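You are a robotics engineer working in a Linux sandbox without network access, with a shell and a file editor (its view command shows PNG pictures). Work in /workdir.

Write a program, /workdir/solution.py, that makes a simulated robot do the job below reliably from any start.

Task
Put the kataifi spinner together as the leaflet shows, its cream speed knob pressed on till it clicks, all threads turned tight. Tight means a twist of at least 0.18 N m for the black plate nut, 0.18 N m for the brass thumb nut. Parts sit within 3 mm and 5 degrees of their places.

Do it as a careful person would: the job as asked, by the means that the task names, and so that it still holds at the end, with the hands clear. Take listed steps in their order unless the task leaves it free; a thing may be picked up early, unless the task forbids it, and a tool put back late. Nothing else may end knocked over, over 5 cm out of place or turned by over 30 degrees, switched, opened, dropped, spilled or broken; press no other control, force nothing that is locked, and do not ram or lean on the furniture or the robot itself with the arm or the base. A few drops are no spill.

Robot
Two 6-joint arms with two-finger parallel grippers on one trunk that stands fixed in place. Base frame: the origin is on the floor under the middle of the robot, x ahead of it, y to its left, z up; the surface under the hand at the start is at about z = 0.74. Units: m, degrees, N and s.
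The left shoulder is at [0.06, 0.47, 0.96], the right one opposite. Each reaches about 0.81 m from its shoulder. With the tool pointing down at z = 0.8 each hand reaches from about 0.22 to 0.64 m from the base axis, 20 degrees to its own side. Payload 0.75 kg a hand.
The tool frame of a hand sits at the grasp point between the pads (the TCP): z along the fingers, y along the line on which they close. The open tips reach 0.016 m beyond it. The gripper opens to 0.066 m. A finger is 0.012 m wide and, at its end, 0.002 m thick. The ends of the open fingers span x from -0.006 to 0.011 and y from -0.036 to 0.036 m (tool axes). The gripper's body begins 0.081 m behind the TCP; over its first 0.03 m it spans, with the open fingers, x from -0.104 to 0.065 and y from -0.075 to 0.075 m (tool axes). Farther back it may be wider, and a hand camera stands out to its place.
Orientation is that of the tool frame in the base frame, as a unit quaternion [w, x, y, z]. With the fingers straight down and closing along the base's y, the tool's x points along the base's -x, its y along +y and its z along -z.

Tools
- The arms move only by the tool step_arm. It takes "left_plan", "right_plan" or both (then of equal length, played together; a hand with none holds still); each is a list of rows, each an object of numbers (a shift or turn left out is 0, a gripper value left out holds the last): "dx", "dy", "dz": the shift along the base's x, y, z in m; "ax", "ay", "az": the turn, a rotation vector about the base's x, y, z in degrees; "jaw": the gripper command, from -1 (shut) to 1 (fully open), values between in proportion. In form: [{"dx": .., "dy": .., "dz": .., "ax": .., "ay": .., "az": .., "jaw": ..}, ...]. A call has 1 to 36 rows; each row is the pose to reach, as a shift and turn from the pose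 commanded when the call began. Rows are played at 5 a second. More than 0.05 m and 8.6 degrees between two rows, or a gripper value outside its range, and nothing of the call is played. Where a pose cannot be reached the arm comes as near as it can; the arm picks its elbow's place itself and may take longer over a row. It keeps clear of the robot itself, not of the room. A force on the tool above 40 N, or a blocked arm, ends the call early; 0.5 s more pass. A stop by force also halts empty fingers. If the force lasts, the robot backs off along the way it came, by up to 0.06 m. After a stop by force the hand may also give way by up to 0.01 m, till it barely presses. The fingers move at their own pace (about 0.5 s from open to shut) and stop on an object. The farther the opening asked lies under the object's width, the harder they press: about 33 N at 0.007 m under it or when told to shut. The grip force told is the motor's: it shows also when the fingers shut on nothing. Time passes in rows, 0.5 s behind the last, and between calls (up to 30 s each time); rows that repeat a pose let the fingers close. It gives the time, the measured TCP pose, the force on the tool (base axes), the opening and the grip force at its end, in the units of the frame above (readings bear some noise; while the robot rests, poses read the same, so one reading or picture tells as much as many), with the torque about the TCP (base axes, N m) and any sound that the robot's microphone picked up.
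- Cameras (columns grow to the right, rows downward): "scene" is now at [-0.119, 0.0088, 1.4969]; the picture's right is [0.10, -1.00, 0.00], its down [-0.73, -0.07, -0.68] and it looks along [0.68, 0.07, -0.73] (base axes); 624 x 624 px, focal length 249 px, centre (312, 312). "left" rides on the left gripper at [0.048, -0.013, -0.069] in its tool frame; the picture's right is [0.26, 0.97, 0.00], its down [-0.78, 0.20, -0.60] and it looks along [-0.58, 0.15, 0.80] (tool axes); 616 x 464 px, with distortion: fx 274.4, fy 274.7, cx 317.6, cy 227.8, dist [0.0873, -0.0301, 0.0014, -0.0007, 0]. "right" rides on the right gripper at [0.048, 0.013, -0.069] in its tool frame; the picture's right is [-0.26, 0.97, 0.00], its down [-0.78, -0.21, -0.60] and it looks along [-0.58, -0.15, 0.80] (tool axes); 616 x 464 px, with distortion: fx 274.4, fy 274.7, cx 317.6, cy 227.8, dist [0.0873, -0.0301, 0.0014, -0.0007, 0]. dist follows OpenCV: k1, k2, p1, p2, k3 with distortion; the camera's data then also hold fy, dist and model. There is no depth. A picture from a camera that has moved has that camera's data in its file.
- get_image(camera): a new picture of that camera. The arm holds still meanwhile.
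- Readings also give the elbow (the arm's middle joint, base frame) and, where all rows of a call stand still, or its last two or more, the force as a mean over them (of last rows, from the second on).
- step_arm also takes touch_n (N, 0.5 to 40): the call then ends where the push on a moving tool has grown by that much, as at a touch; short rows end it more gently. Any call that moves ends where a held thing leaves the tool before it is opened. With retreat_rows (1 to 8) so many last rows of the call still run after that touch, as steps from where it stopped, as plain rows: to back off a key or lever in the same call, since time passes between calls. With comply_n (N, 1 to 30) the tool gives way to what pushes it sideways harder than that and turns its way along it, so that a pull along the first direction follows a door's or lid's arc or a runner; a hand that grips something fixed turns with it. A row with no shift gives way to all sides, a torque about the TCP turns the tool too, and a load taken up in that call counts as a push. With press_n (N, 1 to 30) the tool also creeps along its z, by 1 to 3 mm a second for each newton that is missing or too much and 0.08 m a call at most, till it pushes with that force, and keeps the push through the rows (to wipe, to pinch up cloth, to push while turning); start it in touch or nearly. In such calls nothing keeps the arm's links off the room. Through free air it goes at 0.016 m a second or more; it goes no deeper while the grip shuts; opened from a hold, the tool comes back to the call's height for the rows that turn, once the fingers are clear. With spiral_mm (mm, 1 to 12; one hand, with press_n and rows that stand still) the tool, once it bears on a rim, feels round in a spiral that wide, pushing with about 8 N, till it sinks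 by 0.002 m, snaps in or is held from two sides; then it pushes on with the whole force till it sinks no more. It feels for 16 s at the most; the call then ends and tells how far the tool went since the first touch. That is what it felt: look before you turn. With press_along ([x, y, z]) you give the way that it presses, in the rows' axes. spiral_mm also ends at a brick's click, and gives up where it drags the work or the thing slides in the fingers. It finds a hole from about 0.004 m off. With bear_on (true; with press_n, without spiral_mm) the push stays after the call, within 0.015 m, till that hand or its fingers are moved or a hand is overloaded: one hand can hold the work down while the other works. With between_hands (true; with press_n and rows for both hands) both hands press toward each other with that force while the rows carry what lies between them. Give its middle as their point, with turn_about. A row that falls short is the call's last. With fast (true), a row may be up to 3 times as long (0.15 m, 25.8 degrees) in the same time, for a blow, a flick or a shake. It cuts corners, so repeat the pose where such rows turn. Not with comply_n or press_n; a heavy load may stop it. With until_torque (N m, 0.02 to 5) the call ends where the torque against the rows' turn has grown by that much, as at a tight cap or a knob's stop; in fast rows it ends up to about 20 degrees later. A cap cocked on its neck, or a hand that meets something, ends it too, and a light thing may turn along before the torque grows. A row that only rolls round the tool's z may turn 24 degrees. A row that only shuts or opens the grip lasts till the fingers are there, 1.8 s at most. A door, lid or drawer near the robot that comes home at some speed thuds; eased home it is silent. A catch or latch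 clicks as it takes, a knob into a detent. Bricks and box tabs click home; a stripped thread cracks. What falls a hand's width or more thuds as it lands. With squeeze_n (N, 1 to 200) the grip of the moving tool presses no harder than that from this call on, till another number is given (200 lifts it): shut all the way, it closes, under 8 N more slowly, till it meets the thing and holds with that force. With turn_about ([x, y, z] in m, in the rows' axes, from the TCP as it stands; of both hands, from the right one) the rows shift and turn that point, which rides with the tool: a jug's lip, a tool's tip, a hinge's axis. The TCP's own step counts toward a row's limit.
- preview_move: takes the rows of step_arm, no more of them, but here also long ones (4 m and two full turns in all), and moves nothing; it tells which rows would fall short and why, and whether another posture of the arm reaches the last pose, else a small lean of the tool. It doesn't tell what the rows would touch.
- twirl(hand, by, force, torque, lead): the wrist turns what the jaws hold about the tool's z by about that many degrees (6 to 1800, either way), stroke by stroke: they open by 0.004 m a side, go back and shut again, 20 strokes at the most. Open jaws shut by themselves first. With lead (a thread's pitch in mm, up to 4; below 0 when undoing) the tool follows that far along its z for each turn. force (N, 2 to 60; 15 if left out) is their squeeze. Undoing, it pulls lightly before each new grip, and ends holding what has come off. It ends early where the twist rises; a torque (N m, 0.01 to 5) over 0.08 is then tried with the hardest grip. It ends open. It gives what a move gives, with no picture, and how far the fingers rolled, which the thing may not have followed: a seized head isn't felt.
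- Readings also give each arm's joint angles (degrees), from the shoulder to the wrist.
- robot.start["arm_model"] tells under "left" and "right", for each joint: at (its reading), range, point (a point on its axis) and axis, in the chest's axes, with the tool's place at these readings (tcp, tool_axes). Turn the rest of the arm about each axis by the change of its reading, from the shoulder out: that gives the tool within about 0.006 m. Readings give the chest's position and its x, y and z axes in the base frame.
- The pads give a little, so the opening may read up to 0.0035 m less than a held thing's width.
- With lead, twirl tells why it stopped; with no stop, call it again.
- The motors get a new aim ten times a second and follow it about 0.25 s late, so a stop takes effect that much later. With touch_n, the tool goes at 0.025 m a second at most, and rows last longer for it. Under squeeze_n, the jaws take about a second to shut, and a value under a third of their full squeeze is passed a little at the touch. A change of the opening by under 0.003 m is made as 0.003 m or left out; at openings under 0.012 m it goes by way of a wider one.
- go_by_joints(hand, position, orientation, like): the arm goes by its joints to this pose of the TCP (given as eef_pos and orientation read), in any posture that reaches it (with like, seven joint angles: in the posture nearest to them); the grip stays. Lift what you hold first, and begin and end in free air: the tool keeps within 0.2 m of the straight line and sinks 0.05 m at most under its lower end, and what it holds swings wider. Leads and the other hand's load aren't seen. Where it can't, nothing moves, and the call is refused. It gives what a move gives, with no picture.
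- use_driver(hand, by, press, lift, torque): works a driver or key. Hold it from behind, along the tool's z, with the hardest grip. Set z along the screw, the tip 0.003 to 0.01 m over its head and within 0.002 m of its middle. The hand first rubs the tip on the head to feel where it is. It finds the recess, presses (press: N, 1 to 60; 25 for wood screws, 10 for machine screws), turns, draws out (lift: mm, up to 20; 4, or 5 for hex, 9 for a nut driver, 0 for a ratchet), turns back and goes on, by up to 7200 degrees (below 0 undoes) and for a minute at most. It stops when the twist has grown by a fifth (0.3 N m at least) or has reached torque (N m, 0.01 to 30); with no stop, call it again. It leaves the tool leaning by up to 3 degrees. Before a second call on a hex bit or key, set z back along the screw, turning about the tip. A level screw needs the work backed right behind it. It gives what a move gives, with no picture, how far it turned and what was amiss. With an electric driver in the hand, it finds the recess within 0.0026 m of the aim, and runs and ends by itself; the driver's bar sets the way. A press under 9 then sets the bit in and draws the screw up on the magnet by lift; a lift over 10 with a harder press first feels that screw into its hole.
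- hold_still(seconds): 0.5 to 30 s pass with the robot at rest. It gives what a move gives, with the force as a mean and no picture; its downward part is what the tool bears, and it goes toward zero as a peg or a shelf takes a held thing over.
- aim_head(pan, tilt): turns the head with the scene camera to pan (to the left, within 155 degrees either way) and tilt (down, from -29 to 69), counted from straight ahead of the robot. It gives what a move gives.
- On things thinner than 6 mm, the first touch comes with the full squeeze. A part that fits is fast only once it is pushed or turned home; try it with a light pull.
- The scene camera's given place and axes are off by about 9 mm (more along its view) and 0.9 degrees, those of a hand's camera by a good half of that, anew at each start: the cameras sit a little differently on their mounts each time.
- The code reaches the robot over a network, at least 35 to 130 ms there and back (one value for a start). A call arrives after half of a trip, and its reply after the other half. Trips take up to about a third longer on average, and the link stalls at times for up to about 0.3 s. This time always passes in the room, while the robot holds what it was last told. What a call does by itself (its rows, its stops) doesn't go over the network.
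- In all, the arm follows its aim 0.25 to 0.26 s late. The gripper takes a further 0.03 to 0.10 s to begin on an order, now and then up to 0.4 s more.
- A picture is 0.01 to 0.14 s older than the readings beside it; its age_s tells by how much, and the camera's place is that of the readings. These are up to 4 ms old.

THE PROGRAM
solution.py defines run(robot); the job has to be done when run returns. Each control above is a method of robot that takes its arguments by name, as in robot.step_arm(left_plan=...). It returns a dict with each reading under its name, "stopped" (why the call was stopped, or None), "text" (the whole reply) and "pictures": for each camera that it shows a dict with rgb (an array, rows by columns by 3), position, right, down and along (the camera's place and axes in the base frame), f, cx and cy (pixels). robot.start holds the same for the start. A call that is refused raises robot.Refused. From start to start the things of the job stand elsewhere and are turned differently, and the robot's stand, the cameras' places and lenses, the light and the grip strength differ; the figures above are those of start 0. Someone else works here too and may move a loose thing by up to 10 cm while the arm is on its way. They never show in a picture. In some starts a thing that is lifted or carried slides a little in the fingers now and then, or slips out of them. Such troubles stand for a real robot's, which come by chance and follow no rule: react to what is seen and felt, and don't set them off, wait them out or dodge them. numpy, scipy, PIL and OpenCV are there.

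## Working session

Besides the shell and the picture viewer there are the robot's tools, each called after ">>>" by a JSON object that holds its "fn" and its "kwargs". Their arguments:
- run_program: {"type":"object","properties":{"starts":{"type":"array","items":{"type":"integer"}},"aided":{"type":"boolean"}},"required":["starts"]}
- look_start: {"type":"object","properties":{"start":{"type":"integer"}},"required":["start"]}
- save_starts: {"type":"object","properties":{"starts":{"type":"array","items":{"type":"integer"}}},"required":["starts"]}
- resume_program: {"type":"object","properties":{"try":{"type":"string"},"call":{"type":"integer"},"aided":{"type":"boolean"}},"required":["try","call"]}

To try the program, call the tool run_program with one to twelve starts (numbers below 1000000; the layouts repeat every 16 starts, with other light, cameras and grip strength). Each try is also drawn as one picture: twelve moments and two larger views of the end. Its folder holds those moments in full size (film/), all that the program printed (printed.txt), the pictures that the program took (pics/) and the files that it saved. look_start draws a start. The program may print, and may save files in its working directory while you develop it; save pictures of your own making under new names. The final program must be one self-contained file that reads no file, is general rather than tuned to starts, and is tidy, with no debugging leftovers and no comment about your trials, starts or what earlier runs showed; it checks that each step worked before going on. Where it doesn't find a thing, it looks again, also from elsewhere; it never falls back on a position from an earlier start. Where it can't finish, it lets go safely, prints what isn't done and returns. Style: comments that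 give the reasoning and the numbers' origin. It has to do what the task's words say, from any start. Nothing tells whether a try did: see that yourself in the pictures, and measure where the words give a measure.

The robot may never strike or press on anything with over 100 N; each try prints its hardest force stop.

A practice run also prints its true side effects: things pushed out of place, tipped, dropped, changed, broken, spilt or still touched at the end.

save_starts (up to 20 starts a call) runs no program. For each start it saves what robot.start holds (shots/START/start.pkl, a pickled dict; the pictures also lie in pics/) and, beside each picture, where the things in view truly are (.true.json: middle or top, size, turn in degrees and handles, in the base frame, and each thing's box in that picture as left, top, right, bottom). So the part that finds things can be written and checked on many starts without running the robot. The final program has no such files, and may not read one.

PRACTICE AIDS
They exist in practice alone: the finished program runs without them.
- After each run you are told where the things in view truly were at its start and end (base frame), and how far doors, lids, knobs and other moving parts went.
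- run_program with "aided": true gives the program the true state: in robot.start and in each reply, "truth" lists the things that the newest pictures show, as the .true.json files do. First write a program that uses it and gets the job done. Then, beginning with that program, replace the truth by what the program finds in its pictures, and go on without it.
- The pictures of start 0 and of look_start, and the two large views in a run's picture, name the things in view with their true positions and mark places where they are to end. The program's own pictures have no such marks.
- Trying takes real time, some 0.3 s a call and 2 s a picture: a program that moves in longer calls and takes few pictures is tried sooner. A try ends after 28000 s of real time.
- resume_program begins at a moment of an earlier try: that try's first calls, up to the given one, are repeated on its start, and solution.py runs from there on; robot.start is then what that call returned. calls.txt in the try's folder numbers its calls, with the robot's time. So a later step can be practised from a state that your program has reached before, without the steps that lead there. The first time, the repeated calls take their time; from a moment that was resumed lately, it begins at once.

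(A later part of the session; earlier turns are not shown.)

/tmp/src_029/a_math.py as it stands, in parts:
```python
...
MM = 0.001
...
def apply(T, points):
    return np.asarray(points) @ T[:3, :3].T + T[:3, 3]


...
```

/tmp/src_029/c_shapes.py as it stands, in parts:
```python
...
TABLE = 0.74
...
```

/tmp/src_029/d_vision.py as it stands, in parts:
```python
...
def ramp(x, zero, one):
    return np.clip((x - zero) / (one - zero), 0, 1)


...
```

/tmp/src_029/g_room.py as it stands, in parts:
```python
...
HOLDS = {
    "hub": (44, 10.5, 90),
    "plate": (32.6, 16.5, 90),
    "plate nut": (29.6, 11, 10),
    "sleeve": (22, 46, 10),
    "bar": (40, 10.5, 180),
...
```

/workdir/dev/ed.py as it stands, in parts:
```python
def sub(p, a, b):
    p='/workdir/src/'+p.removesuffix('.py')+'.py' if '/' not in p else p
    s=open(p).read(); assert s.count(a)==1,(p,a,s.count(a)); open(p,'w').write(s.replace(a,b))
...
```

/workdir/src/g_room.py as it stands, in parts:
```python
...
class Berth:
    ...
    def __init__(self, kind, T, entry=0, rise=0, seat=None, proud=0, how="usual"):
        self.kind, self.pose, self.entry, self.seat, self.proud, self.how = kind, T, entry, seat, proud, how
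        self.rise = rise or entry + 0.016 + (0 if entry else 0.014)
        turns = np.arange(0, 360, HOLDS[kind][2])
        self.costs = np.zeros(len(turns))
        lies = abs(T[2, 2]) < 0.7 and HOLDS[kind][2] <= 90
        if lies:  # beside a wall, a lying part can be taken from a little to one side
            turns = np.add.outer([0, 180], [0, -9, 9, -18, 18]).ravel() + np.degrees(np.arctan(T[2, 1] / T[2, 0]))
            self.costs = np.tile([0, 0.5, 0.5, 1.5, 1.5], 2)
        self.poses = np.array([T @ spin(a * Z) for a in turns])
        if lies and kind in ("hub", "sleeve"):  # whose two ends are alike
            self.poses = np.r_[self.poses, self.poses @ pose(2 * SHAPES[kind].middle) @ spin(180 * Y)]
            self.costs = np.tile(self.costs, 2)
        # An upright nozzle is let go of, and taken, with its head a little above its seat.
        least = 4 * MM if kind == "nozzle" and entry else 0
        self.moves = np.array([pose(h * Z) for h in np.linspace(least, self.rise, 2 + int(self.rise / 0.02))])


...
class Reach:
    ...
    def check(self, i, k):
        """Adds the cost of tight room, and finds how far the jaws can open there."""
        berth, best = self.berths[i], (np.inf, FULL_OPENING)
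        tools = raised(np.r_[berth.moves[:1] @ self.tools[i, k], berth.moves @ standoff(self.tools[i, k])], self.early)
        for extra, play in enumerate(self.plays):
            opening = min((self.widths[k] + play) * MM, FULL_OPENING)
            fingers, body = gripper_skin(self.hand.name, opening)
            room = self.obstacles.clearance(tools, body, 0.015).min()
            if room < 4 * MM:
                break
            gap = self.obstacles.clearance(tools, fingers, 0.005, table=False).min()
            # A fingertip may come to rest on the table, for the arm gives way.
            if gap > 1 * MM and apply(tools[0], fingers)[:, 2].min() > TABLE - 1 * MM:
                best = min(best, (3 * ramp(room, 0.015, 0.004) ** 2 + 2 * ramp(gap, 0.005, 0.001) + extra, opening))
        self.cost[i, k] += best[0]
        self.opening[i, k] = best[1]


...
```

```bash
cd /workdir/dev; export OMP_NUM_THREADS=1; cat ../src/a_math.py; cat > /tmp/e.py <<'EOF'
from ed import *
sub('g_room','''        turns = np.arange(0, 360, HOLDS[kind][2])
        self.costs''','''        # With the base's back to the robot, the fingers pass the hopper only within a few degrees, and barely.
        self.cramped = kind == "knob" and seat is not None
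        turns = np.arange(0, 360, 2 if self.cramped else HOLDS[kind][2])
        self.costs''')
sub('g_room','''            if gap > 1 * MM and apply(tools[0], fingers)[:, 2].min() > TABLE - 1 * MM:
                best = min(best, (3 * ramp(room, 0.015, 0.004) ** 2 + 2 * ramp(gap, 0.005, 0.001) + extra, opening))''','''            if gap > (-2 if berth.cramped else 1) * MM and apply(tools[0], fingers)[:, 2].min() > TABLE - 1 * MM:
                cost = 3 * ramp(room, 0.015, 0.004) ** 2 + 2 * ramp(gap, 0.005, 0.001) + 6 * ramp(gap, 0.001, -0.002)
                best = min(best, (cost + extra, opening))''')
EOF
python /tmp/e.py 2>&1 || (cp /tmp/e.py e_tmp.py; python e_tmp.py; rm e_tmp.py); cd ..; dev/build.sh dev/dbg.py; cd dev; time python dry.py -v 029_start79:1757 025_start63:1169
```

```text
import collections
import contextlib
import functools

import cv2
import numpy as np
from scipy.linalg import block_diag
from scipy.sparse.csgraph import dijkstra
from scipy.spatial import ConvexHull
from scipy.spatial.transform import Rotation

cv2.setNumThreads(1)

# ----------------------------------------------------------------------------
# Poses. Lengths are in metres and angles in degrees; a pose is a 4 x 4 matrix.
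# ----------------------------------------------------------------------------

MM = 0.001
X, Y, Z = np.eye(3)


def unit(v):
    return v / (np.linalg.norm(v, axis=-1, keepdims=True) + 1e-15)


def norm(v):
    return np.linalg.norm(v, axis=-1)


def turn(vector):
    """The rotation matrix of a rotation vector."""
    return cv2.Rodrigues(np.radians(np.asarray(vector, float)))[0]


def turn_vector(R):
    return Rotation.from_matrix(R).as_rotvec(degrees=True)


def pose(p=(0, 0, 0), R=np.eye(3)):
    T = np.eye(4)
    T[:3, :3], T[:3, 3] = R, p
    return T


def spin(vector):
    return pose(R=turn(vector))


def nudge(x):
    """The pose of a small change: a shift and a rotation vector in radians."""
    return pose(x[:3], turn(np.degrees(x[3:])))


def change(T):
    """The inverse of nudge."""
    return np.r_[T[:3, 3], np.radians(turn_vector(T[:3, :3]))]


def inv(T):
    return pose(-T[:3, :3].T @ T[:3, 3], T[:3, :3].T)


def apply(T, points):
    return np.asarray(points) @ T[:3, :3].T + T[:3, 3]


def raised(T, height):
    return pose(height * Z) @ T


def flat(x, y, z, yaw=0.0):
    return pose([x, y, z], turn(yaw * Z))


def yaw_of(T):
    return np.degrees(np.arctan2(T[1, 0], T[0, 0]))


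def angle(u, v):
    return np.degrees(np.arccos(np.clip(unit(u) @ unit(v), -1, 1)))


def wrap(a, period=360):
    return (a + period / 2) % period - period / 2


def sigmoid(x):
    return 1 / (1 + np.exp(-np.clip(x, -30, 30)))

Traceback (most recent call last):
  File "/tmp/e.py", line 1, in <module>
    from ed import *
ModuleNotFoundError: No module named 'ed'
choose knob 13.2 ('right', 'knob', 'aside')
pick knob right 0.7 lean 20 cam low [  39.   31.  111.   32.   39. -106.] 47
choose knob 7.4 ('left', 'knob', 'direct')
pick knob left 7.4 lean 60 cam low [-34.  42. 104. -82.  58. 139.] 47
press_home left 5.7 lean 40 [-21.  62.  41. -41.  66. -97.]
029_start79:1757 79:1757 knR knL press:left5.7/40 | sim 121 cpu 16
choose knob 13.2 ('right', 'knob', 'aside')
pick knob right 0.7 lean 20 cam low [  39.   31.  111.   32.   39. -106.] 47
choose knob 7.4 ('left', 'knob', 'direct')
pick knob left 7.4 lean 60 cam low [-35.  41. 104. -83.  58. 140.] 47
press_home left 5.7 lean 40 [-21.  62.  41. -41.  67. -97.]
025_start63:1169 63:1169 knR knL press:left5.7/40 | sim 122 cpu 16
real	0m32.971s
user	0m32.794s
sys	0m0.136s
```

```bash
cd /workdir; grep -n -A4 "def ramp" src/*.py; cat dev/resume.py; cat dev/dbg.py; python dev/resume.py 029_start79 1757; tail -5 solution.py
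```

```text
src/d_vision.py:23:def ramp(x, zero, one):
src/d_vision.py-24-    return np.clip((x - zero) / (one - zero), 0, 1)
src/d_vision.py-25-
src/d_vision.py-26-
src/d_vision.py-27-class View:
"""usage: resume.py RUN CALL [extra files]: builds solution.py with the snapshot taken at that call"""
import sys,pickle,zlib,base64,glob
run,call=sys.argv[1],int(sys.argv[2])
L=pickle.load(open(f'/workdir/runs/{run}/log.pkl','rb'))
c,label,s=[x for x in L['snaps'] if x[0]==call][0]
src=''.join(open(f).read() for f in sorted(glob.glob('/workdir/src/[a-z]_*.py')))
src+=f"\nCALL0 = {c}\nSNAP = {base64.b64encode(zlib.compress(pickle.dumps(s)))!r}\n"+''.join(open(f).read() for f in ['/workdir/dev/dbg.py']+sys.argv[3:])
open('/workdir/solution.py','w').write(src); print('resume',run,c,label)


# ---- dev only: logging and snapshots
import pickle as _pk, time as _tm, base64 as _b64, zlib as _zl, traceback as _tb
LOG = {'calls': [], 'views': [], 'notes': [], 'snaps': []}
_call, _look, _run = Link.call, Eye.look, run
CALL0 = globals().get('CALL0', 0)
np.set_printoptions(suppress=True, linewidth=170, precision=2)
_print, _out = print, open('dbg.txt', 'w')
def print(*a):
    _print(*a, file=_out, flush=True)
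    if a and str(a[0]).startswith(('Traceback', 'cpu', 'Not done', 'Done')): _print(*[str(x)[-300:] for x in a])
def mmdeg(x): return (np.asarray(x) * [1000, 1000, 1000, 57.3, 57.3, 57.3]).round(1)
def dbg(*a, note=None, snap=None):
    if snap: globals()['snap'](snap)
    if note is not None: LOG['notes'].append(note)
    if a: print(*a)
def ncall(): return CALL0 + len(LOG['calls'])
def _c(self, name, **kw):
    try: r = _call(self, name, **kw)
    except Trouble as e:
        LOG['calls'].append((name, kw, {'text': str(e)})); print('   >> REFUSED', ncall(), str(e)[:200]); raise
    LOG['calls'].append((name, kw, {k: v for k, v in r.items() if k != 'pictures'}))
    ex = [l for l in r['text'].split('\n') if l and not l.startswith(('left_', 'right_', 'chest', 'head', 'clock', 'left joints', 'right joints', 'taken', 'stops so far'))]
    if ex and name != 'get_image': print('   >>', ncall(), r.get('clock'), name, ' | '.join(ex)[:260])
    return r
def _l(self, picture=None):
    p = picture or self.arm.link.call('get_image', camera=self.arm.hand)['pictures'][self.arm.hand]
    v = _look(self, p); v.index = len(LOG['views'])
    LOG['views'].append(dict(hand=self.arm.hand, read=v.read, opening=v.opening, camera=v.camera, tool=v.tool, call=len(LOG['calls']),
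        meta={k: x for k, x in p.items() if k != 'rgb'}, png=cv2.imencode('.jpg', np.asarray(p['rgb']), [cv2.IMWRITE_JPEG_QUALITY, 98, cv2.IMWRITE_JPEG_SAMPLING_FACTOR, cv2.IMWRITE_JPEG_SAMPLING_FACTOR_444])[1].tobytes()))
    return v
Link.call, Eye.look = _c, _l
def _plain(o, skip): return {k: v for k, v in vars(o).items() if k not in skip}
def state_of(job):
    P = lambda p: p and dict(_plain(p, ('shape', 'berth')), berth=p.berth and vars(p.berth))
    return _pk.loads(_pk.dumps(dict(parts=[P(p) for p in job.parts], job={k: v for k, v in vars(job).items() if isinstance(v, (bool, int, float, dict, set, np.ndarray)) or k == 'lost'},
        hands=[dict(arm=_plain(h.arm, ('link',)), eye=_plain(h.eye, ('arm',)), held=P(h.held), hand=_plain(h, ('arm', 'eye', 'held', 'source')), source=h.source and vars(h.source)) for h in job.hands])))
def restore(job, s):
    def P(d):
        if d is None: return None
        p = Part(d['kind'], d['pose']); vars(p).update(d); vars(p).pop('fitted', 0)
        if p.berth: b = Berth.__new__(Berth); b.proud = 0; vars(b).update(p.berth); p.berth = b
        elif d.get('fitted'): p.berth = Berth(p.kind, p.pose, .04, seat=tuple(int(round(x)) for x in (inv(s['parts'][0]['pose']) @ p.pose)[:3, 3] / MM))
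        return p
    job.parts = [P(d) for d in s['parts']]; job.base = job.parts[0]; vars(job).update(s['job'])
    for h, d in zip(job.hands, s['hands']):
        vars(h.arm).update(d['arm']); vars(h.eye).update(d['eye']); vars(h).update(d['hand']); h.held = P(d['held'])
        if d.get('source'): h.source = Berth.__new__(Berth); vars(h.source).update(d['source'])
def snap(label):
    job = LOG['job']; LOG['snaps'].append((ncall(), label, state_of(job)))
    print(f'== {label} call {ncall()} t {job.link.readings["clock"]} view {len(LOG["views"])}')
_init = Job.__init__
def _i(self, robot):
    _init(self, robot); LOG['job'] = self
    if 'SNAP' in globals(): restore(self, _pk.loads(_zl.decompress(_b64.b64decode(SNAP))))
Job.__init__ = _i
def run(robot):
    try: (dev_run if 'dev_run' in globals() else _run)(robot)
    except Exception: print('Traceback', _tb.format_exc()[-1500:])
    finally:
        snap('end'); job = LOG.pop('job'); LOG['base'] = job.base and job.base.pose; LOG['truth0'] = robot.start.get('truth'); LOG['call0'] = CALL0
        LOG['arms'] = {h.name: (h.arm.offsets, h.arm.root, h.eye.mount) for h in job.hands}; LOG['woods'] = {h.name: h.eye.wood for h in job.hands}
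        _pk.dump(LOG, open('log.pkl', 'wb')); print('cpu', round(_tm.process_time()), 'pictures', len(LOG['views']))
KIND={'spinner base':'base','black drive hub':'hub','copper hot plate':'plate','spacer sleeve':'sleeve','brass nozzle':'nozzle','nozzle bar':'bar','white batter hopper':'hopper','hopper lid':'lid','black plate nut':'plate nut','brass thumb nut':'thumb nut','cream speed knob':'knob'}
def truth(part):
    """true foot of a part in the base's frame (mm), tilt, yaw"""
    job = LOG['job']
    ts = [c[2]['truth'] for c in LOG['calls'][::-1] if isinstance(c[2].get('truth'), list)] + [job.link.robot.start.get('truth') or []]
    b = next((o for t in ts for o in t if o['name'] == 'spinner base'), None)
    if b is None: return ''
    yb = b['yaw'] + 180 * (abs(wrap(b['yaw'] - yaw_of(job.base.pose))) > 90)
    B = inv(flat(*b['centre'][:2], TABLE, yb)); want = apply(inv(job.base.pose), part.middle)
    c = [o for o in ts[0] if KIND.get(o['name']) == part.kind]
    if not c: return 'T?'
    o = min(c, key=lambda o: norm(apply(B, o['centre']) - want)); p = apply(B, o['centre']) / MM
    return f"TRUE({p[0]:.0f},{p[1]:.0f},{p[2] - o['size'][2] / MM / 2:.1f}) tilt {o.get('tilt')} yaw {wrap(o['yaw'] - yb):.0f} base {b['centre'][:2]},{b['yaw']}"
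resume 029_start79 1757 after lid
    B = inv(flat(*b['centre'][:2], TABLE, yb)); want = apply(inv(job.base.pose), part.middle)
    c = [o for o in ts[0] if KIND.get(o['name']) == part.kind]
    if not c: return 'T?'
    o = min(c, key=lambda o: norm(apply(B, o['centre']) - want)); p = apply(B, o['centre']) / MM
    return f"TRUE({p[0]:.0f},{p[1]:.0f},{p[2] - o['size'][2] / MM / 2:.1f}) tilt {o.get('tilt')} yaw {wrap(o['yaw'] - yb):.0f} base {b['centre'][:2]},{b['yaw']}"
```

>>> {"fn": "resume_program", "kwargs": {"try": "029_start79", "call": 1757, "aided": true}}

```text
start 79: the program ran to its end; ended at 3030 s after 81 calls; force stops 0; side effects: none; picture: runs/030_start79/film.png
truly, at the start (base frame, m): spinner base middle [0.532, 0.004, 0.815], turned 91.0 degrees; black drive hub middle [0.39, 0.217, 0.747], turned -31.0 degrees; copper hot plate middle [0.587, 0.388, 0.751], turned 150.0 degrees; spacer sleeve middle [0.446, 0.216, 0.771], turned -1.0 degrees; spacer sleeve middle [0.317, 0.33, 0.771], turned -1.0 degrees; brass nozzle middle [0.384, 0.028, 0.745], turned -5.0 degrees; brass nozzle middle [0.385, -0.043, 0.746], turned 8.0 degrees; brass nozzle middle [0.304, -0.288, 0.746], turned 99.0 degrees; brass nozzle middle [0.38, 0.145, 0.745], turned 112.0 degrees; brass nozzle middle [0.303, 0.18, 0.745], turned -89.0 degrees; brass nozzle middle [0.387, -0.395, 0.746], turned 119.0 degrees; nozzle bar middle [0.481, -0.217, 0.745], turned -1.0 degrees; white batter hopper middle [0.56, -0.3, 0.768], turned 6.0 degrees; hopper lid middle [0.609, -0.446, 0.754], turned -167.0 degrees; black plate nut middle [0.309, 0.236, 0.749], turned -59.0 degrees; brass thumb nut middle [0.382, -0.161, 0.752], turned 70.0 degrees
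truly, at the end (base frame, m): spinner base middle [0.532, 0.004, 0.815], turned 91.0 degrees; copper hot plate middle [0.532, 0.004, 0.815], turned 177.0 degrees; spacer sleeve middle [0.536, -0.136, 0.821], turned -66.0 degrees; spacer sleeve middle [0.529, 0.144, 0.821], turned 106.0 degrees; nozzle bar middle [0.532, 0.005, 0.857], turned 92.0 degrees; white batter hopper middle [0.532, 0.005, 0.89], turned 92.0 degrees; hopper lid middle [0.533, 0.006, 0.926], turned -88.0 degrees; black plate nut middle [0.532, 0.004, 0.835], turned -157.0 degrees; brass thumb nut middle [0.528, 0.144, 0.888], turned -170.0 degrees; brass thumb nut middle [0.536, -0.136, 0.888], turned 22.0 degrees; cream speed knob middle [0.601, 0.131, 0.802], turned -122.0 degrees; baklava middle [0.432, -0.63, 0.759], turned -86.0 degrees; oblong sweet dish middle [0.47, -0.63, 0.745], turned -90.0 degrees; honey cookie middle [0.508, -0.63, 0.759], turned -93.0 degrees; baked kataifi shrimp middle [0.478, 0.808, 0.758], turned -94.0 degrees
Done: the spinner is put together.
cpu 17 pictures 12
```

```bash
cd /workdir; cat src/b_arm.py
```

```text
# ----------------------------------------------------------------------------
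# The arms. The link lengths are those of robot.start["arm_model"]. The six
# joints here are: waist, shoulder, elbow, forearm roll, wrist pitch, hand roll.
# ----------------------------------------------------------------------------

SIDE = {"left": 1, "right": -1}
UPPER_ARM = np.array([0.06, 0, 0.3])
FOREARM = 0.3
HAND = 0.1998
FULL_OPENING = 0.066

# The joints' ranges, less room for the reading errors. The elbow stays bent and
# the wrist pitched, because a straight joint loses a direction of movement.
JOINT_LOW = np.array([-100, -70, 32, -160, 16, -163])
JOINT_HIGH = np.array([100, 65, 160, 160, 116, 163])

# A joint starts to move once its command leads it by FRICTION degrees, and it
# hangs SAG degrees under its command for each N m of weight that it bears.
FRICTION = np.array([0.25, 0.6, 0.55, 0.15, 0.15, 0.15])
SAG = np.array([0, 0.115, 0.125, 0.3, 0.3, 0])


def shoulder(hand):
    return np.array([0.06, 0.47 * SIDE[hand], 0.96])


def chain(hand, q):
    """A point on each joint's axis, the axes, and the tool's pose."""
    R, axes = np.eye(3), []
    for k, (a, axis) in enumerate(zip(q, (Z, Y, Y, Z, Y, Z))):
        axes.append(R @ axis)
        R = R @ turn(a * axis)
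        if k == 1:
            elbow = shoulder(hand) + R @ UPPER_ARM
    wrist = elbow + FOREARM * axes[3]
    points = [shoulder(hand)] * 2 + [elbow] + [wrist] * 3
    return np.array(points), np.array(axes), pose(wrist + HAND * R[:, 2], R)


def forward(hand, q):
    return chain(hand, q)[2]


def jacobian(hand, q):
    """The tool's shift (m) and turn (radians) for one degree of each joint."""
    points, axes, T = chain(hand, q)
    return np.radians(np.r_[np.cross(axes, T[:3, 3] - points).T, axes.T])


def inverse(hand, T):
    """The joints for one tool pose or a stack of them; NaN where out of reach."""
    w = T[..., :3, 3] - HAND * T[..., :3, 2] - shoulder(hand)
    upper, crook = norm(UPPER_ARM), np.arctan2(UPPER_ARM[0], UPPER_ARM[2])
    with np.errstate(invalid="ignore"):
        bend = np.arccos((norm(w) ** 2 - upper**2 - FOREARM**2) / (2 * upper * FOREARM))
    waist = np.arctan2(w[..., 1], w[..., 0])
    pitch = np.arctan2(norm(w[..., :2]), w[..., 2])
    pitch -= np.arctan2(FOREARM * np.sin(bend), upper + FOREARM * np.cos(bend))
    c, s, cp, sp = np.cos(waist), np.sin(waist), np.cos(pitch + bend), np.sin(pitch + bend)
    rows = [[c * cp, s * cp, -sp], [-s, c, 0 * c], [c * sp, s * sp, cp]]
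    M = np.stack([np.stack(r, -1) for r in rows], -2) @ T[..., :3, :3]
    wrist = [np.arctan2(M[..., 1, 2], M[..., 0, 2]), np.arccos(np.clip(M[..., 2, 2], -1, 1)),
             np.arctan2(M[..., 2, 1], -M[..., 2, 0])]
    return np.degrees(np.stack([waist, pitch - crook, bend + crook] + wrist, -1))


def weight_torques(hand, q, load):
    """The torques on the joints of the links' weight and of a load; the masses (kg) are estimates."""
    points, axes, T = chain(hand, q)
    _, base, elbow, wrist = points[:4]
    masses = [(0.8, base + 0.7 * (elbow - base), 2), (0.87, elbow + 0.55 * (wrist - elbow), 3),
              (1.1, wrist + 0.09 * T[:3, 2], 5), (load, T[:3, 3], 5)]
    torques = np.zeros((4, 6))
    for torque, (mass, centre, n) in zip(torques, masses):
        torque[:n] = (np.cross(centre - points[:n], -9.81 * mass * Z) * axes[:n]).sum(1)
    return torques[:3].sum(0), torques[3]


def shoulder_torque(q, load):
    """The same sum for the shoulder alone, for many postures at once."""
    pitch, bend, roll, wrist = np.moveaxis(np.radians(q[..., 1:5]), -1, 0)
    upper = UPPER_ARM[2] * np.sin(pitch) + UPPER_ARM[0] * np.cos(pitch)
    fore = np.sin(pitch + bend)
    hand = fore * np.cos(wrist) + np.cos(pitch + bend) * np.sin(wrist) * np.cos(roll)
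    return 9.81 * ((2.53 + load) * upper + (1.58 + load) * FOREARM * fore + (0.099 + load * HAND) * hand)


class Trouble(Exception):
    """A step did not work as planned."""


class Arm:
    """Moves one arm. Its methods speak of true joints: the readings plus the offsets."""

    def __init__(self, link, hand):
        self.link, self.hand = link, hand
        self.offsets = np.zeros(6)
        self.root = np.eye(4)  # how the whole arm stands off its drawn place
        self.edges = np.array([-FRICTION, FRICTION])  # the lead needed to go down, up
        self.command = None  # the commanded pose, where it is known
        self.load = 0
        self.signs = np.array([-SIDE[hand], 1, 1, -SIDE[hand], 1, -SIDE[hand]])

    def reading(self, name):
        return self.link.readings[f"{self.hand}_{name}"]

    def read_joints(self, T=None):
        """The joint readings, refined by the tool's pose, which is told more finely."""
        q = self.signs * np.array(self.reading("joint angles"))[[0, 1, 3, 4, 5, 6]]
        if T is None:
            R = Rotation.from_quat(np.roll(self.reading("orientation"), -1)).as_matrix()
            T = pose(self.reading("eef_pos"), R)
        F = forward(self.hand, q)
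        miss = np.r_[T[:3, 3] - F[:3, 3], np.radians(turn_vector(T[:3, :3] @ F[:3, :3].T))]
        weight = 1 / np.repeat([0.05 * MM, np.radians(0.035)], 3)
        J = jacobian(self.hand, q) * weight[:, None]
        return q + np.linalg.solve(J.T @ J + np.eye(6) / 0.05**2, J.T @ (miss * weight))

    @property
    def joints(self):
        return self.read_joints() + self.offsets

    @property
    def tool(self):
        return self.forward(self.joints)

    @property
    def opening(self):
        return self.reading("opening")

    def forward(self, q):
        return self.root @ forward(self.hand, q)

    def inverse(self, T):
        return inverse(self.hand, inv(self.root) @ T)

    def aim_for(self, q, way):
        """The joint command that brings the arm to q, coming from q - way."""
        share = np.clip(way / 0.06, -1, 1) / 2 + 0.5
        lead = self.edges[0] * (1 - share) + self.edges[1] * share
        own, carried = (SAG * torque for torque in weight_torques(self.hand, q, self.load))
        lead += 0.45 * np.abs(carried) * (2 * share - 1)  # a load adds to the friction, too
        return q - self.offsets - own - carried + lead

    def send(self, aim):
        """One short move by go_by_joints, which is absolute and steadier than rows."""
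        T = forward(self.hand, aim)
        quaternion = np.roll(Rotation.from_matrix(T[:3, :3]).as_quat(), 1)
        reply = self.link.call("go_by_joints", hand=self.hand, position=T[:3, 3].tolist(),
                               orientation=quaternion.tolist(),
                               like=np.insert(aim * self.signs, 2, 0).tolist())
        self.command = None if reply["stopped"] else T
        return reply

    def step(self, q, learn=True):
        """A short move to q. In free air, what it misses by corrects the next one."""
        way = q - self.joints
        reply = self.send(self.aim_for(q, way))
        if learn:
            miss = np.clip(q - self.joints, -0.5, 0.5) * (np.abs(way) > 0.04)
            self.edges += miss * np.where([way < 0, way > 0], 0.55, 0.15)
        return reply

    def play(self, aims, **options):
        """Plays joint commands as rows of step_arm; tells why it was stopped, if it was."""
        if self.command is None:
            self.send(self.aim_for(self.joints, np.zeros(6)))
        poses = [forward(self.hand, aim) for aim in aims]
        while poses:
            start = self.command
            if start is None:
                return "the arm did not come to rest"
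            turns = [turn_vector(T[:3, :3] @ start[:3, :3].T) for T in poses[:36]]
            # A rotation vector is unique only under half a turn.
            n = next((k for k, t in enumerate(turns) if norm(t) > 150), len(turns))
            rows = [dict(zip(("dx", "dy", "dz", "ax", "ay", "az"), np.r_[(T - start)[:3, 3], t].tolist()))
                    for T, t in zip(poses[:n], turns)]
            reply = self.link.call("step_arm", **{f"{self.hand}_plan": rows}, **options)
            self.command, poses = poses[n - 1], poses[n:]
            if reply["stopped"] or "out of reach" in reply["text"]:
                self.command = None
                return reply["stopped"] or "a pose was out of reach"
        return None

    def follow(self, path, pace=1.0, **options):
        """Goes through the true joints in path, at this share of the rows' top speed."""
        here, aims = self.joints, []
        last = forward(self.hand, self.aim_for(here, np.zeros(6)))
        for q in path:
            n = int(np.ceil(max(np.abs(q - here).max() / 10 / max(pace, 1), 1)))
            while True:
                leg = [self.aim_for(here + (q - here) * k / n, (q - here) / n) for k in range(1, n + 1)]
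                poses = [last] + [forward(self.hand, aim) for aim in leg]
                # A row may be 50 mm and 8.6 degrees long; the first also takes up the friction.
                size = max(max(norm((B - A)[:3, 3]) / 0.04, norm(turn_vector(B[:3, :3] @ A[:3, :3].T)) / 7.5)
                           for A, B in zip(poses, poses[1:]))
                if size <= pace or n > 200:
                    break
                n = max(n + 1, int(n * min(size / pace, 2)))
            aims, here, last = aims + leg, q, poses[-1]
        if self.command is not None:
            first = forward(self.hand, aims[0])
            gap = change(inv(self.command) @ first)
            if max(norm(gap[:3]) / 0.049, np.degrees(norm(gap[3:])) / 8.5) > (3 if pace > 1 else 1):
                self.command = None
        return self.play(aims, **options, **({"fast": True} if pace > 1 else {}))

    def slide(self, T, pace=0.35, learn=True):
        """Takes the tool along a straight line to T, to within about a millimetre."""
        here = self.tool
        way = change(inv(here) @ T)
        n = int(max(norm(way[:3]) / 0.012, np.degrees(norm(way[3:])) / 6)) + 1
        path = self.inverse(np.array([here @ nudge(way * k / n) for k in range(1, n + 1)]))
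        if np.isnan(path).any():
            raise Trouble("a place is out of reach")
        stopped = self.follow(path, pace) if n > 1 else self.step(path[-1], learn)["stopped"]
        if stopped:
            raise Trouble(stopped)

    def descend(self, T, sideways, points=np.zeros((1, 3))):
        """Comes down on T in short steps, each of which corrects the next, until the points (in
        the tool's frame) are less than sideways off. The joints' friction is the same only
        while they keep their direction, so after a miss it starts anew from above."""
        for attempt in range(5):
            if attempt or not 0.008 < (self.tool - T)[2, 3] < 0.018:
                self.slide(raised(T, 0.014))
            for height in (9 * MM, 6 * MM, 3 * MM, 0):
                if (self.tool - T)[2, 3] > height + 1 * MM:
                    self.slide(raised(T, height))
            if norm((apply(self.tool, points) - apply(T, points))[:, :2]).max() < sideways * (1 + 0.2 * attempt):
                return

    def downward(self):
        """The direction in the readings' axes in which the tool truly goes straight down."""
        T = forward(self.hand, self.read_joints())
        moved = [self.forward(inverse(self.hand, pose(MM * axis) @ T) + self.offsets) for axis in (X, Y, Z)]
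        return unit(np.linalg.solve((np.array(moved) - self.tool)[:, :3, 3].T, -Z))

    def press(self, force, way=0, firm=False, **options):
        """Creeps straight down, by way at least if nothing stops it, until it pushes with this force."""
        self.command, along = None, self.downward()
        if firm:  # the soft joints give way aslant, so for a straight push the command has to go aslant, too
            J = jacobian(self.hand, self.read_joints())[:3]
            slanted = unit(J @ (SAG * (J.T @ along)))
            force, along = force * slanted @ along, slanted
        # It creeps about 3 mm in a row's time, and the first rows only take up the joints' friction.
        plan = {f"{self.hand}_plan": [{}] * min(int(way / 0.003) + 6, 36)}
        return self.link.call("step_arm", **plan, press_n=float(force), press_along=along.tolist(), **options)

    def set_opening(self, width, **options):
        jaw = float(np.clip(2 * width / FULL_OPENING - 1, -1, 1))
        if self.link.call("step_arm", **{f"{self.hand}_plan": [{"jaw": jaw}]}, **options)["stopped"]:
            self.command = None


class Link:
    """The robot, with the newest readings and all that the microphone has heard."""

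    def __init__(self, robot):
        self.robot, self.readings, self.heard = robot, robot.start, []

    def call(self, name, **arguments):
        try:
            reply = getattr(self.robot, name)(**arguments)
        except self.robot.Refused as refusal:
            raise Trouble(f"{name} was refused: {refusal}") from None
        if "left_eef_pos" in reply:
            self.readings = reply
            self.heard += str(reply.get("heard", "")).replace(",", " ").split()
        return reply
```

```bash
cd /workdir; cat src/d_vision.py src/e_calib.py
```

```text
# ----------------------------------------------------------------------------
# Pictures. A pose is found by fitting a shape's edges to the edges in a picture.
# ----------------------------------------------------------------------------


def drawn_mount(hand):
    """The hand camera in the tool's frame, as the robot's description gives it."""
    s = SIDE[hand]
    axes = [[0.256 * s, -0.7757, -0.5769], [0.9667, 0.2054 * s, 0.1528 * s], [0, -0.5967, 0.8024]]
    return pose([0.0478, -0.0126 * s, -0.069], Rotation.from_matrix(axes).as_matrix())


def chroma(rgb):
    """Red and blue against green, and the brightness, as logarithms: shade changes only the last."""
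    log = np.log(rgb + 6.0)
    return log[..., 0] - log[..., 1], log[..., 2] - log[..., 1], log[..., 1]


WOOD = np.array([0.28, -0.41, 4.75])  # the table's chroma under a middling light


def ramp(x, zero, one):
    return np.clip((x - zero) / (one - zero), 0, 1)


class View:
    """One picture, with its camera's true pose as far as that is known."""

    def __init__(self, picture):
        self.image = cv2.GaussianBlur(np.asarray(picture["rgb"], np.float32), (0, 0), 0.6)
        self.K = np.array([[picture["f"], 0, picture["cx"]],
                           [0, picture.get("fy", picture["f"]), picture["cy"]], [0, 0, 1]])
        self.dist = np.array(picture.get("dist", [0] * 5), float)
        axes = np.c_[picture["right"], picture["down"], picture["along"]]
        self.camera = pose(picture["position"], Rotation.from_matrix(axes).as_matrix())
        self.blocked = np.zeros(self.image.shape[:2], np.uint8)
        self.wood = WOOD

    def pixels(self, U):
        """Where points, given in the camera's axes, lie in the picture."""
        depth = np.maximum(U[..., 2], 1e-4)
        x, y = U[..., 0] / depth, U[..., 1] / depth
        r = np.minimum(x * x + y * y, 2.6)  # the lens's polynomial folds over beyond the corners
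        k1, k2, p1, p2 = self.dist[:4]
        scale = 1 + k1 * r + k2 * r * r
        u = x * scale + 2 * p1 * x * y + p2 * (r + 2 * x * x)
        v = y * scale + p1 * (r + 2 * y * y) + 2 * p2 * x * y
        return np.stack([u, v], -1) * np.diag(self.K)[:2] + self.K[:2, 2]

    def rays(self, pixels):
        """The pixels' directions in the camera's axes, with a depth of one."""
        pixels = np.array(pixels, float).reshape(-1, 1, 2)
        xy = cv2.undistortPointsIter(pixels, self.K, self.dist, None, None, (3, 12, 1e-9))[:, 0]
        return np.c_[xy, np.ones(len(xy))]

    def grid(self, step):
        height, width = self.blocked.shape
        return np.stack(np.meshgrid(np.arange(0, width, step), np.arange(0, height, step)), -1) + (step - 1) / 2

    def sample(self, image, pixels, how=cv2.INTER_LINEAR, outside=0):
        at = (pixels[None] if pixels.ndim == 2 else pixels).astype(np.float32)
        values = cv2.remap(image, at[..., 0], at[..., 1], how, borderValue=outside)
        return values[0] if pixels.ndim == 2 else values

    def free(self, pixels):
        return self.sample(self.blocked, pixels, cv2.INTER_NEAREST, 1) == 0

    def block(self, solids):
        """Marks what these solids, given in the camera's axes, hide."""
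        grid = self.grid(4)
        hidden = crosses(np.zeros(3), self.rays(grid), solids).reshape(grid.shape[:2]).astype(np.uint8)
        hidden = cv2.resize(hidden, self.blocked.shape[::-1], interpolation=cv2.INTER_NEAREST)
        self.blocked |= cv2.dilate(hidden, np.ones((5, 5), np.uint8))

    def likeness(self, colour, rgb):
        """From 0 to 1: how well these pixels fit one of the job's colours."""
        if colour == "finger":
            return sigmoid((85 - rgb.max(-1)) / 8)
        # All is reckoned against the table's wood, which takes out the camera's colour cast.
        red, blue, light = (c - w for c, w in zip(chroma(rgb), self.wood))
        teal = ramp(-red, 0.33, 0.52)
        grey = (1 - teal) * ramp(blue - red, 0.08, 0.33)
        return {
            "": lambda: np.ones(red.shape),
            "wood": lambda: ramp(np.hypot(red, 0.7 * blue), 0.2, 0.12) * ramp(light, -1.1, -0.7),
            "teal": lambda: teal,
            "black": lambda: np.maximum(grey * ramp(-light, 0.0, 0.35), ramp(-light, 0.9, 1.2)),
            "grey": lambda: grey,
            "steel": lambda: grey * ramp(light, -0.7, -0.35),
            "white": lambda: grey * ramp(light, -0.5, 0.0),
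            "cream": lambda: (1 - teal) * ramp(blue - red + light, 0.25, 0.6) * ramp(blue - red, 0.05, 0.18),
            "copper": lambda: ramp(red, 0.18, 0.3) * ramp(blue, -0.5, -0.3),
            "rack": lambda: ramp(red + blue, 0.08, 0.18) * ramp(blue, -0.1, -0.02) * ramp(red, 0, 0.08),
            "brass": lambda: ramp(-blue - 0.3 * np.maximum(red, 0), 0.12, 0.35),
        }[colour]()

    def judge(self, colour, border, inside, outside):
        """How well a step from inside to outside fits an edge of this colour."""
        if colour == "hole":
            return outside.sum(-1) < inside.sum(-1)
        if colour == "":
            return np.ones(inside.shape[:2])
        within, beyond = self.likeness(colour, inside), self.likeness(colour, outside)
        if colour == "finger":
            return within * (outside.sum(-1) > 1.25 * inside.sum(-1)) * sigmoid((outside.max(-1) - 55) / 8)
        if colour == "white":
            return within * (inside.sum(-1) > outside.sum(-1))
        if colour in ("cream", "steel"):  # their upright faces are as dull as the wood
            return np.maximum(within, 0.3) * (1 - 0.7 * border * beyond)
        return within * (1 - border * beyond)

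    def find_edges(self, shape, T, reach, hiding=()):
        """Searches reach pixels across each edge of shape, whose pose in the camera is T.

        Returns the edge points that should show, and for each the image line that
        was found (as a plane through the camera) and its weight, 0 if there is none.
        """
        points, tangents, outward, shows, border = shape.outline(inv(T)[:3, 3])
        U = apply(T, points)
        i = np.flatnonzero(shows & (U[:, 2] > 0.015) & (norm(U[:, :2]) < 1.5 * U[:, 2]))
        # A rounded edge lies deeper within the thing's own solids, whose edges are sharp.
        depth = 0.8 * MM + 0.3 * np.minimum(shape.edges[i, 12:], 4.5 * MM)
        i = i[~crosses(np.zeros(3), U[i], placed(shape.solids, T), depth) & ~crosses(np.zeros(3), U[i], hiding, 0.8 * MM)]
        i = i[self.free(self.pixels(U[i]))] if len(i) else i
        if not len(i):
            return i, np.zeros((0, 3)), np.zeros(0)
        U, at = U[i], self.pixels(U[i])
        along = unit(self.pixels(U + 1e-4 * tangents[i] @ T[:3, :3].T) - at)
        across = along[:, ::-1] * [-1, 1]
        across *= np.sign(((self.pixels(U + 1e-4 * outward[i] @ T[:3, :3].T) - at) * across).sum(1) + 1e-15)[:, None]
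        steps = np.arange(-reach - 3, reach + 3.1, 0.5)
        track = at[:, None] + steps[:, None] * across[:, None]
        profile = sum(self.sample(self.image, track + k * along[:, None]) for k in (-1, 0, 1)) / 3
        inner = (track > 2).all(-1) & (track < np.array(self.blocked.shape[::-1]) - 3).all(-1)
        clear = self.free(track) & inner
        steps, slope = steps[6:-6], norm(profile[:, 7:-5] - profile[:, 5:-7])
        score = slope * (1 - 0.5 * (steps / reach) ** 2) * (clear[:, 1:-11] & clear[:, 11:-1])
        for colour in set(shape.colours[i]):
            k = shape.colours[i] == colour
            score[k] *= self.judge(colour, border[i][k, None], profile[k, 1:-11], profile[k, 11:-1])
        score[:, 1:-1] *= (slope[:, 1:-1] >= slope[:, 2:]) & (slope[:, 1:-1] > slope[:, :-2])
        rows, best = np.arange(len(i)), score[:, 1:-1].argmax(1) + 1
        a, b, c = (slope[rows, best + k] for k in (-1, 0, 1))
        shift = steps[best] + np.clip(0.25 * (a - c) / np.minimum(a - 2 * b + c, -1e-6), -0.25, 0.25)
        found = at + shift[:, None] * across
        planes = np.cross(self.rays(found), self.rays(found + along))
        strength = score[rows, best]
        # A step of 2.5 grey levels is above the grain; one of 15 is as sure as any.
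        return i, planes / norm(planes[:, :2])[:, None], (strength > 2.5) * np.minimum(strength / 15, 1)


def wood_in(views):
    """The chroma of the table's top, which fills most of what these views show of its plane."""
    samples = []
    for view in views:
        pixels = view.grid(8).reshape(-1, 2)
        rays = view.rays(pixels) @ view.camera[:3, :3].T
        x = view.camera[0, 3] + rays[:, 0] * (TABLE - view.camera[2, 3]) / np.minimum(rays[:, 2], -1e-3)
        pixels = pixels[view.free(pixels) & (x > 0.26) & (x < 0.68)]
        samples.append(np.stack(chroma(view.sample(view.image, pixels)), -1))
    samples = np.concatenate(samples)
    return np.median(samples[(samples[:, 0] > -0.05) & (samples[:, 1] < -0.12)], 0)


CHANCE = 8  # the worth that a freer fit can gain by luck: that of three more edge points found


class Fit:
    """A pose fitted to pictures. Each sighting is the shape, a view, its camera's pose in
    the frame in which the pose is wanted, and the solids in that frame that may hide it.

    spread is the covariance of the first guess, in the shape's own axes. Afterwards
    share tells how many of the total edge points in sight were found where they should be.
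    """

    def __init__(self, guess, spread, sightings, reaches):
        self.pose, prior = guess, np.linalg.inv(spread)
        for reach in reaches:
            found = [view.find_edges(shape, inv(camera) @ self.pose, reach, placed(hiding, inv(camera)))
                     for shape, view, camera, hiding in sightings]
            width = max(0.45, reach / 4)
            for _ in range(4):
                miss, J, weight = map(np.concatenate, zip(*(
                    self.misses(shape, view, inv(camera) @ self.pose, *edges)
                    for (shape, view, camera, _), edges in zip(sightings, found))))
                robust = weight / (1 + (miss / width) ** 2) ** 2 / width**2
                self.information = J.T @ (robust[:, None] * J)
                slope = J.T @ (robust * miss) + prior @ change(inv(guess) @ self.pose)
                self.pose = self.pose @ nudge(-np.linalg.solve(self.information + prior, slope))
        self.count = int(((np.abs(miss) < 1) & (weight > 0)).sum())
        self.total, self.share = len(miss), self.count / max(len(miss), 1)
        self.worth = 3 * self.count - self.total

    @staticmethod
    def misses(shape, view, T, index, planes, weight):
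        """How many pixels each edge point lies off its line, and how that changes with the pose."""
        points = shape.outline(inv(T)[:3, 3])[0][index]
        U = apply(T, points)
        miss = (U * planes).sum(1) / U[:, 2]
        slope = (planes - miss[:, None] * Z) / U[:, 2:] @ T[:3, :3]
        return view.K[0, 0] * miss, view.K[0, 0] * np.c_[slope, np.cross(points, slope)], weight


def best_fit(guesses, *details):
    """Of the fits from several first guesses, the one that finds most edges and misses fewest."""
    return max((Fit(guess, *details) for guess in guesses), key=lambda fit: fit.worth)


def lengthwise(T):
    """A long part's pose, slid either way: its long edges fit wherever it is along them."""
    return [T @ pose(x * MM * X) for x in range(-24, 25, 4)]


def spread_of(shift, rotation):
    """A covariance from standard deviations in mm and degrees, one or three of each."""
    return np.diag(np.r_[np.broadcast_to(shift, 3) * MM, np.radians(np.broadcast_to(rotation, 3))] ** 2)


def carry_over(T):
    """Turns a small change, given in the axes of T, into the axes in which T is given."""
    R = T[:3, :3]
    return np.block([[R, np.cross(T[:3, 3], R.T).T], [np.zeros((3, 3)), R]])


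def cover_teal(view, guess, spread, rng):
    """The base's pose in the camera at which its box covers most teal and least else."""
    # About 20 samples along the base, out to half a metre from where it should be.
    step = int(np.clip(view.K[0, 0] * 0.016 / norm(guess[:3, 3]), 3, 14))
    pixels = view.grid(step).reshape(-1, 2)
    pixels = pixels[norm(pixels - view.pixels(guess[:3, 3])) < 31 * step]
    pixels = pixels[view.free(pixels)]
    gain = view.likeness("teal", view.sample(view.image, pixels)) - 0.5
    rays = view.rays(pixels).astype(np.float32)
    corners = np.array([[-158, -103, 0], [158, 103, BASE_TOP - 1]]) * MM

    def covered(x):
        T = inv(guess @ nudge(x))
        low, high = ((corners - T[:3, 3]).astype(np.float32)[:, None] / (rays @ T[:3, :3].T.astype(np.float32) + 1e-9))
        return gain[np.maximum(np.minimum(low, high).max(1), 0) < np.maximum(low, high).min(1)].sum()

    mean, prior = np.zeros(6), np.linalg.inv(spread)
    scatter = spread
    for _ in range(6):
        trials = np.r_[[mean], rng.multivariate_normal(mean, scatter, 160)]
        scores = [covered(x) - 0.3 * x @ prior @ x for x in trials]
        best = trials[np.argsort(scores)[-16:]]
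        mean, scatter = best[-4:].mean(0), np.cov(best.T) + 0.15 * scatter
    return guess @ nudge(mean)


# ----------------------------------------------------------------------------
# Calibration. The hands lie degrees off their readings, and the holes leave
# 0.4 mm of play. So each camera first finds its place from the fingers in its
# picture, and each arm its joints' errors from views of the spinner's base.
# ----------------------------------------------------------------------------


def finger_edges(opening):
    """The three sharp edges of each finger that its camera sees against the table."""
    s = Shape("finger")
    for side in (-1, 1):
        def at(x, y, z):
            return [x, side * (y + opening / MM / 2), z]

        s.line(at(-3.4, 0.36, 12.3), at(-23.87, 6.0, -45), -X, -side * Y, n=22)
        s.line(at(0.2, 0, 16), at(4.8, 0, 16), Z, -side * Y, n=5)
        s.line(at(8.24, 3.61, 13.2), at(17.13, 21.83, -30), unit(np.array([0, side, 0.42])), unit(np.array([1, 0, 0.2])), n=22)
    return s


class Eye:
    """A hand's camera."""

    def __init__(self, arm):
        self.arm = arm
        self.mount = drawn_mount(arm.hand)
        self.wood = WOOD

    def look(self, picture=None):
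        arm = self.arm
        view = View(picture or arm.link.call("get_image", camera=arm.hand)["pictures"][arm.hand])
        view.eye, view.read, view.opening = self, arm.read_joints(), arm.opening
        self.locate(view)
        view.block([(N, d + MM) for N, d in placed(finger_solids(view.opening), inv(self.mount))])
        return view

    def locate(self, view):
        view.tool = self.arm.forward(view.read + self.arm.offsets)
        view.camera, view.wood = view.tool @ self.mount, self.wood

    def find_mount(self, views):
        """Fits the camera's place to the fingers; views of two openings tell their distance."""
        drawn = drawn_mount(self.arm.hand)
        # The description's "half of 9 mm and 0.9 degrees, more along the view".
        spread = carry_over(drawn) @ spread_of([3.5, 3.5, 7], 0.35) @ carry_over(drawn).T
        guess, reaches = inv(drawn), (40, 30, 20, 12, 8, 5, 3, 2)
        masks = [view.blocked for view in views]
        for view in views:
            view.blocked = np.zeros_like(view.blocked)
        fit = Fit(guess, spread, [(finger_edges(v.opening), v, np.eye(4), ()) for v in views], reaches)
        for view, mask in zip(views, masks):
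            view.blocked = mask
        if fit.share > 0.4:
            self.mount = inv(fit.pose)
            # The fingers' measured edges are good to about 0.2 mm themselves.
            in_tool = np.linalg.inv(fit.information + np.linalg.inv(spread)) + spread_of(0.2, 0.05)
            self.mount_found = self.mount
            self.mount_spread = carry_over(fit.pose) @ in_tool @ carry_over(fit.pose).T
        return fit.share > 0.4


class Calibration:
    """A least squares fit of both arms' errors to views of things that lie flat on the table.

    An arm has 18 unknowns: its joints' offsets, its root's pose and its camera's mount.
    A thing has three: its place and its turn.
    """

    def __init__(self, eyes):
        self.eyes, self.things, self.sightings = eyes, [], []
        joints = np.diag([1.5, 1.5, 1.5, 4, 4, 4]) ** 2  # degrees: "mostly 2 to 6" at the hand
        self.spread = block_diag(*(block for eye in eyes for block in (joints, spread_of(3, 0.4), eye.mount_spread)))
        self.prior, self.x = np.linalg.inv(self.spread), np.zeros(36)

    def add_thing(self, thing):
        spread = np.diag([0.02, 0.02, np.radians(3)]) ** 2
        self.prior, self.spread = block_diag(self.prior, np.linalg.inv(spread)), block_diag(self.spread, spread)
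        self.x = np.r_[self.x, 0, 0, 0]
        self.things.append((thing, thing.pose))

    def predict(self, view, number):
        """A thing's pose in the camera, its change with the unknowns, and the view's own scatter."""
        arm, k, thing = view.eye.arm, 18 * self.eyes.index(view.eye), self.things[number][0]
        points, axes, tool = chain(arm.hand, view.read + arm.offsets)
        T, root = inv(arm.root @ tool @ view.eye.mount) @ thing.pose, inv(thing.pose) @ arm.root
        J, carry = np.zeros((6, len(self.x))), carry_over(inv(T))
        J[:, k:k + 6] = -carry_over(root) @ np.radians(np.c_[np.cross(points, axes), axes].T)
        J[:, k + 6:k + 12] = -carry_over(root @ pose(shoulder(arm.hand)))
        J[:, k + 12:k + 18] = -carry
        J[[0, 1, 5], 36 + 3 * number + np.arange(3)] = 1
        return T, J, carry @ spread_of(0.25, 0.04) @ carry.T

    def add_base_view(self, view, rng):
        """Takes in the base's box, which is thing 0; its thin posts could still be mistaken."""
        guess, J, own = self.predict(view, 0)
        spread = J @ self.spread @ J.T + 16 * own
        if np.trace(spread[:3, :3]) > (4 * MM) ** 2:
            guess = cover_teal(view, guess, spread, rng)
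        fit = Fit(guess, 4 * spread, [(BASE_BOX, view, np.eye(4), ())], (16, 10, 6, 3, 2))
        if fit.share < 0.5 or fit.count < 25:
            return False
        self.sightings.append((view, 0, BASE_BOX, view.find_edges(BASE_BOX, fit.pose, 2)))
        for width in (100, 30, 10, 3, 1, 1):
            self.solve(width)
        return True

    def refine(self, views, reaches, shapes=None):
        """Searches all things' edges anew in all views, ever nearer to where they should be."""
        for reach in reaches:
            self.sightings = []
            for view in views:
                view.eye.locate(view)
                hiding = [placed(thing.solids, inv(view.camera)) for thing, _ in self.things]
                for number, (thing, _) in enumerate(self.things):
                    shape, T = shapes[number] if shapes else thing.shape, inv(view.camera) @ thing.pose
                    if norm(T[:3, 3]) < 0.55:
                        edges = view.find_edges(shape, T, reach, sum(hiding[:number] + hiding[number + 1:], []))
                        if (edges[2] > 0).sum() > max(10, 0.4 * len(edges[2])):
                            self.sightings.append((view, number, shape, edges))
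            for _ in range(3):
                self.solve(max(0.45, reach / 4))
        for view in views:
            view.eye.locate(view)

    def solve(self, width):
        """One step of the fit; edges more than width pixels off count ever less."""
        H, slope = self.prior.copy(), self.prior @ self.x
        for view, number, shape, edges in self.sightings:
            T, J, own = self.predict(view, number)
            miss, K, weight = Fit.misses(shape, view, T, *edges)
            robust = weight / (1 + (miss / width) ** 2) ** 2  # for edges good to a pixel
            information = K.T @ (robust[:, None] * K)
            through = J.T @ np.linalg.inv(np.eye(6) + information @ own)
            H, slope = H + through @ information @ J, slope + through @ K.T @ (robust * miss)
        self.spread = np.linalg.inv(H)
        self.x = self.x - self.spread @ slope
        for eye, x in zip(self.eyes, self.x[:36].reshape(2, 3, 6)):
            origin = pose(shoulder(eye.arm.hand))
            eye.arm.offsets, eye.arm.root = x[0].copy(), origin @ nudge(x[1]) @ inv(origin)
            eye.mount = eye.mount_found @ nudge(x[2])
        for (thing, guess), x in zip(self.things, self.x[36:].reshape(-1, 3)):
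            thing.pose = guess @ flat(x[0], x[1], 0, np.degrees(x[2]))
```

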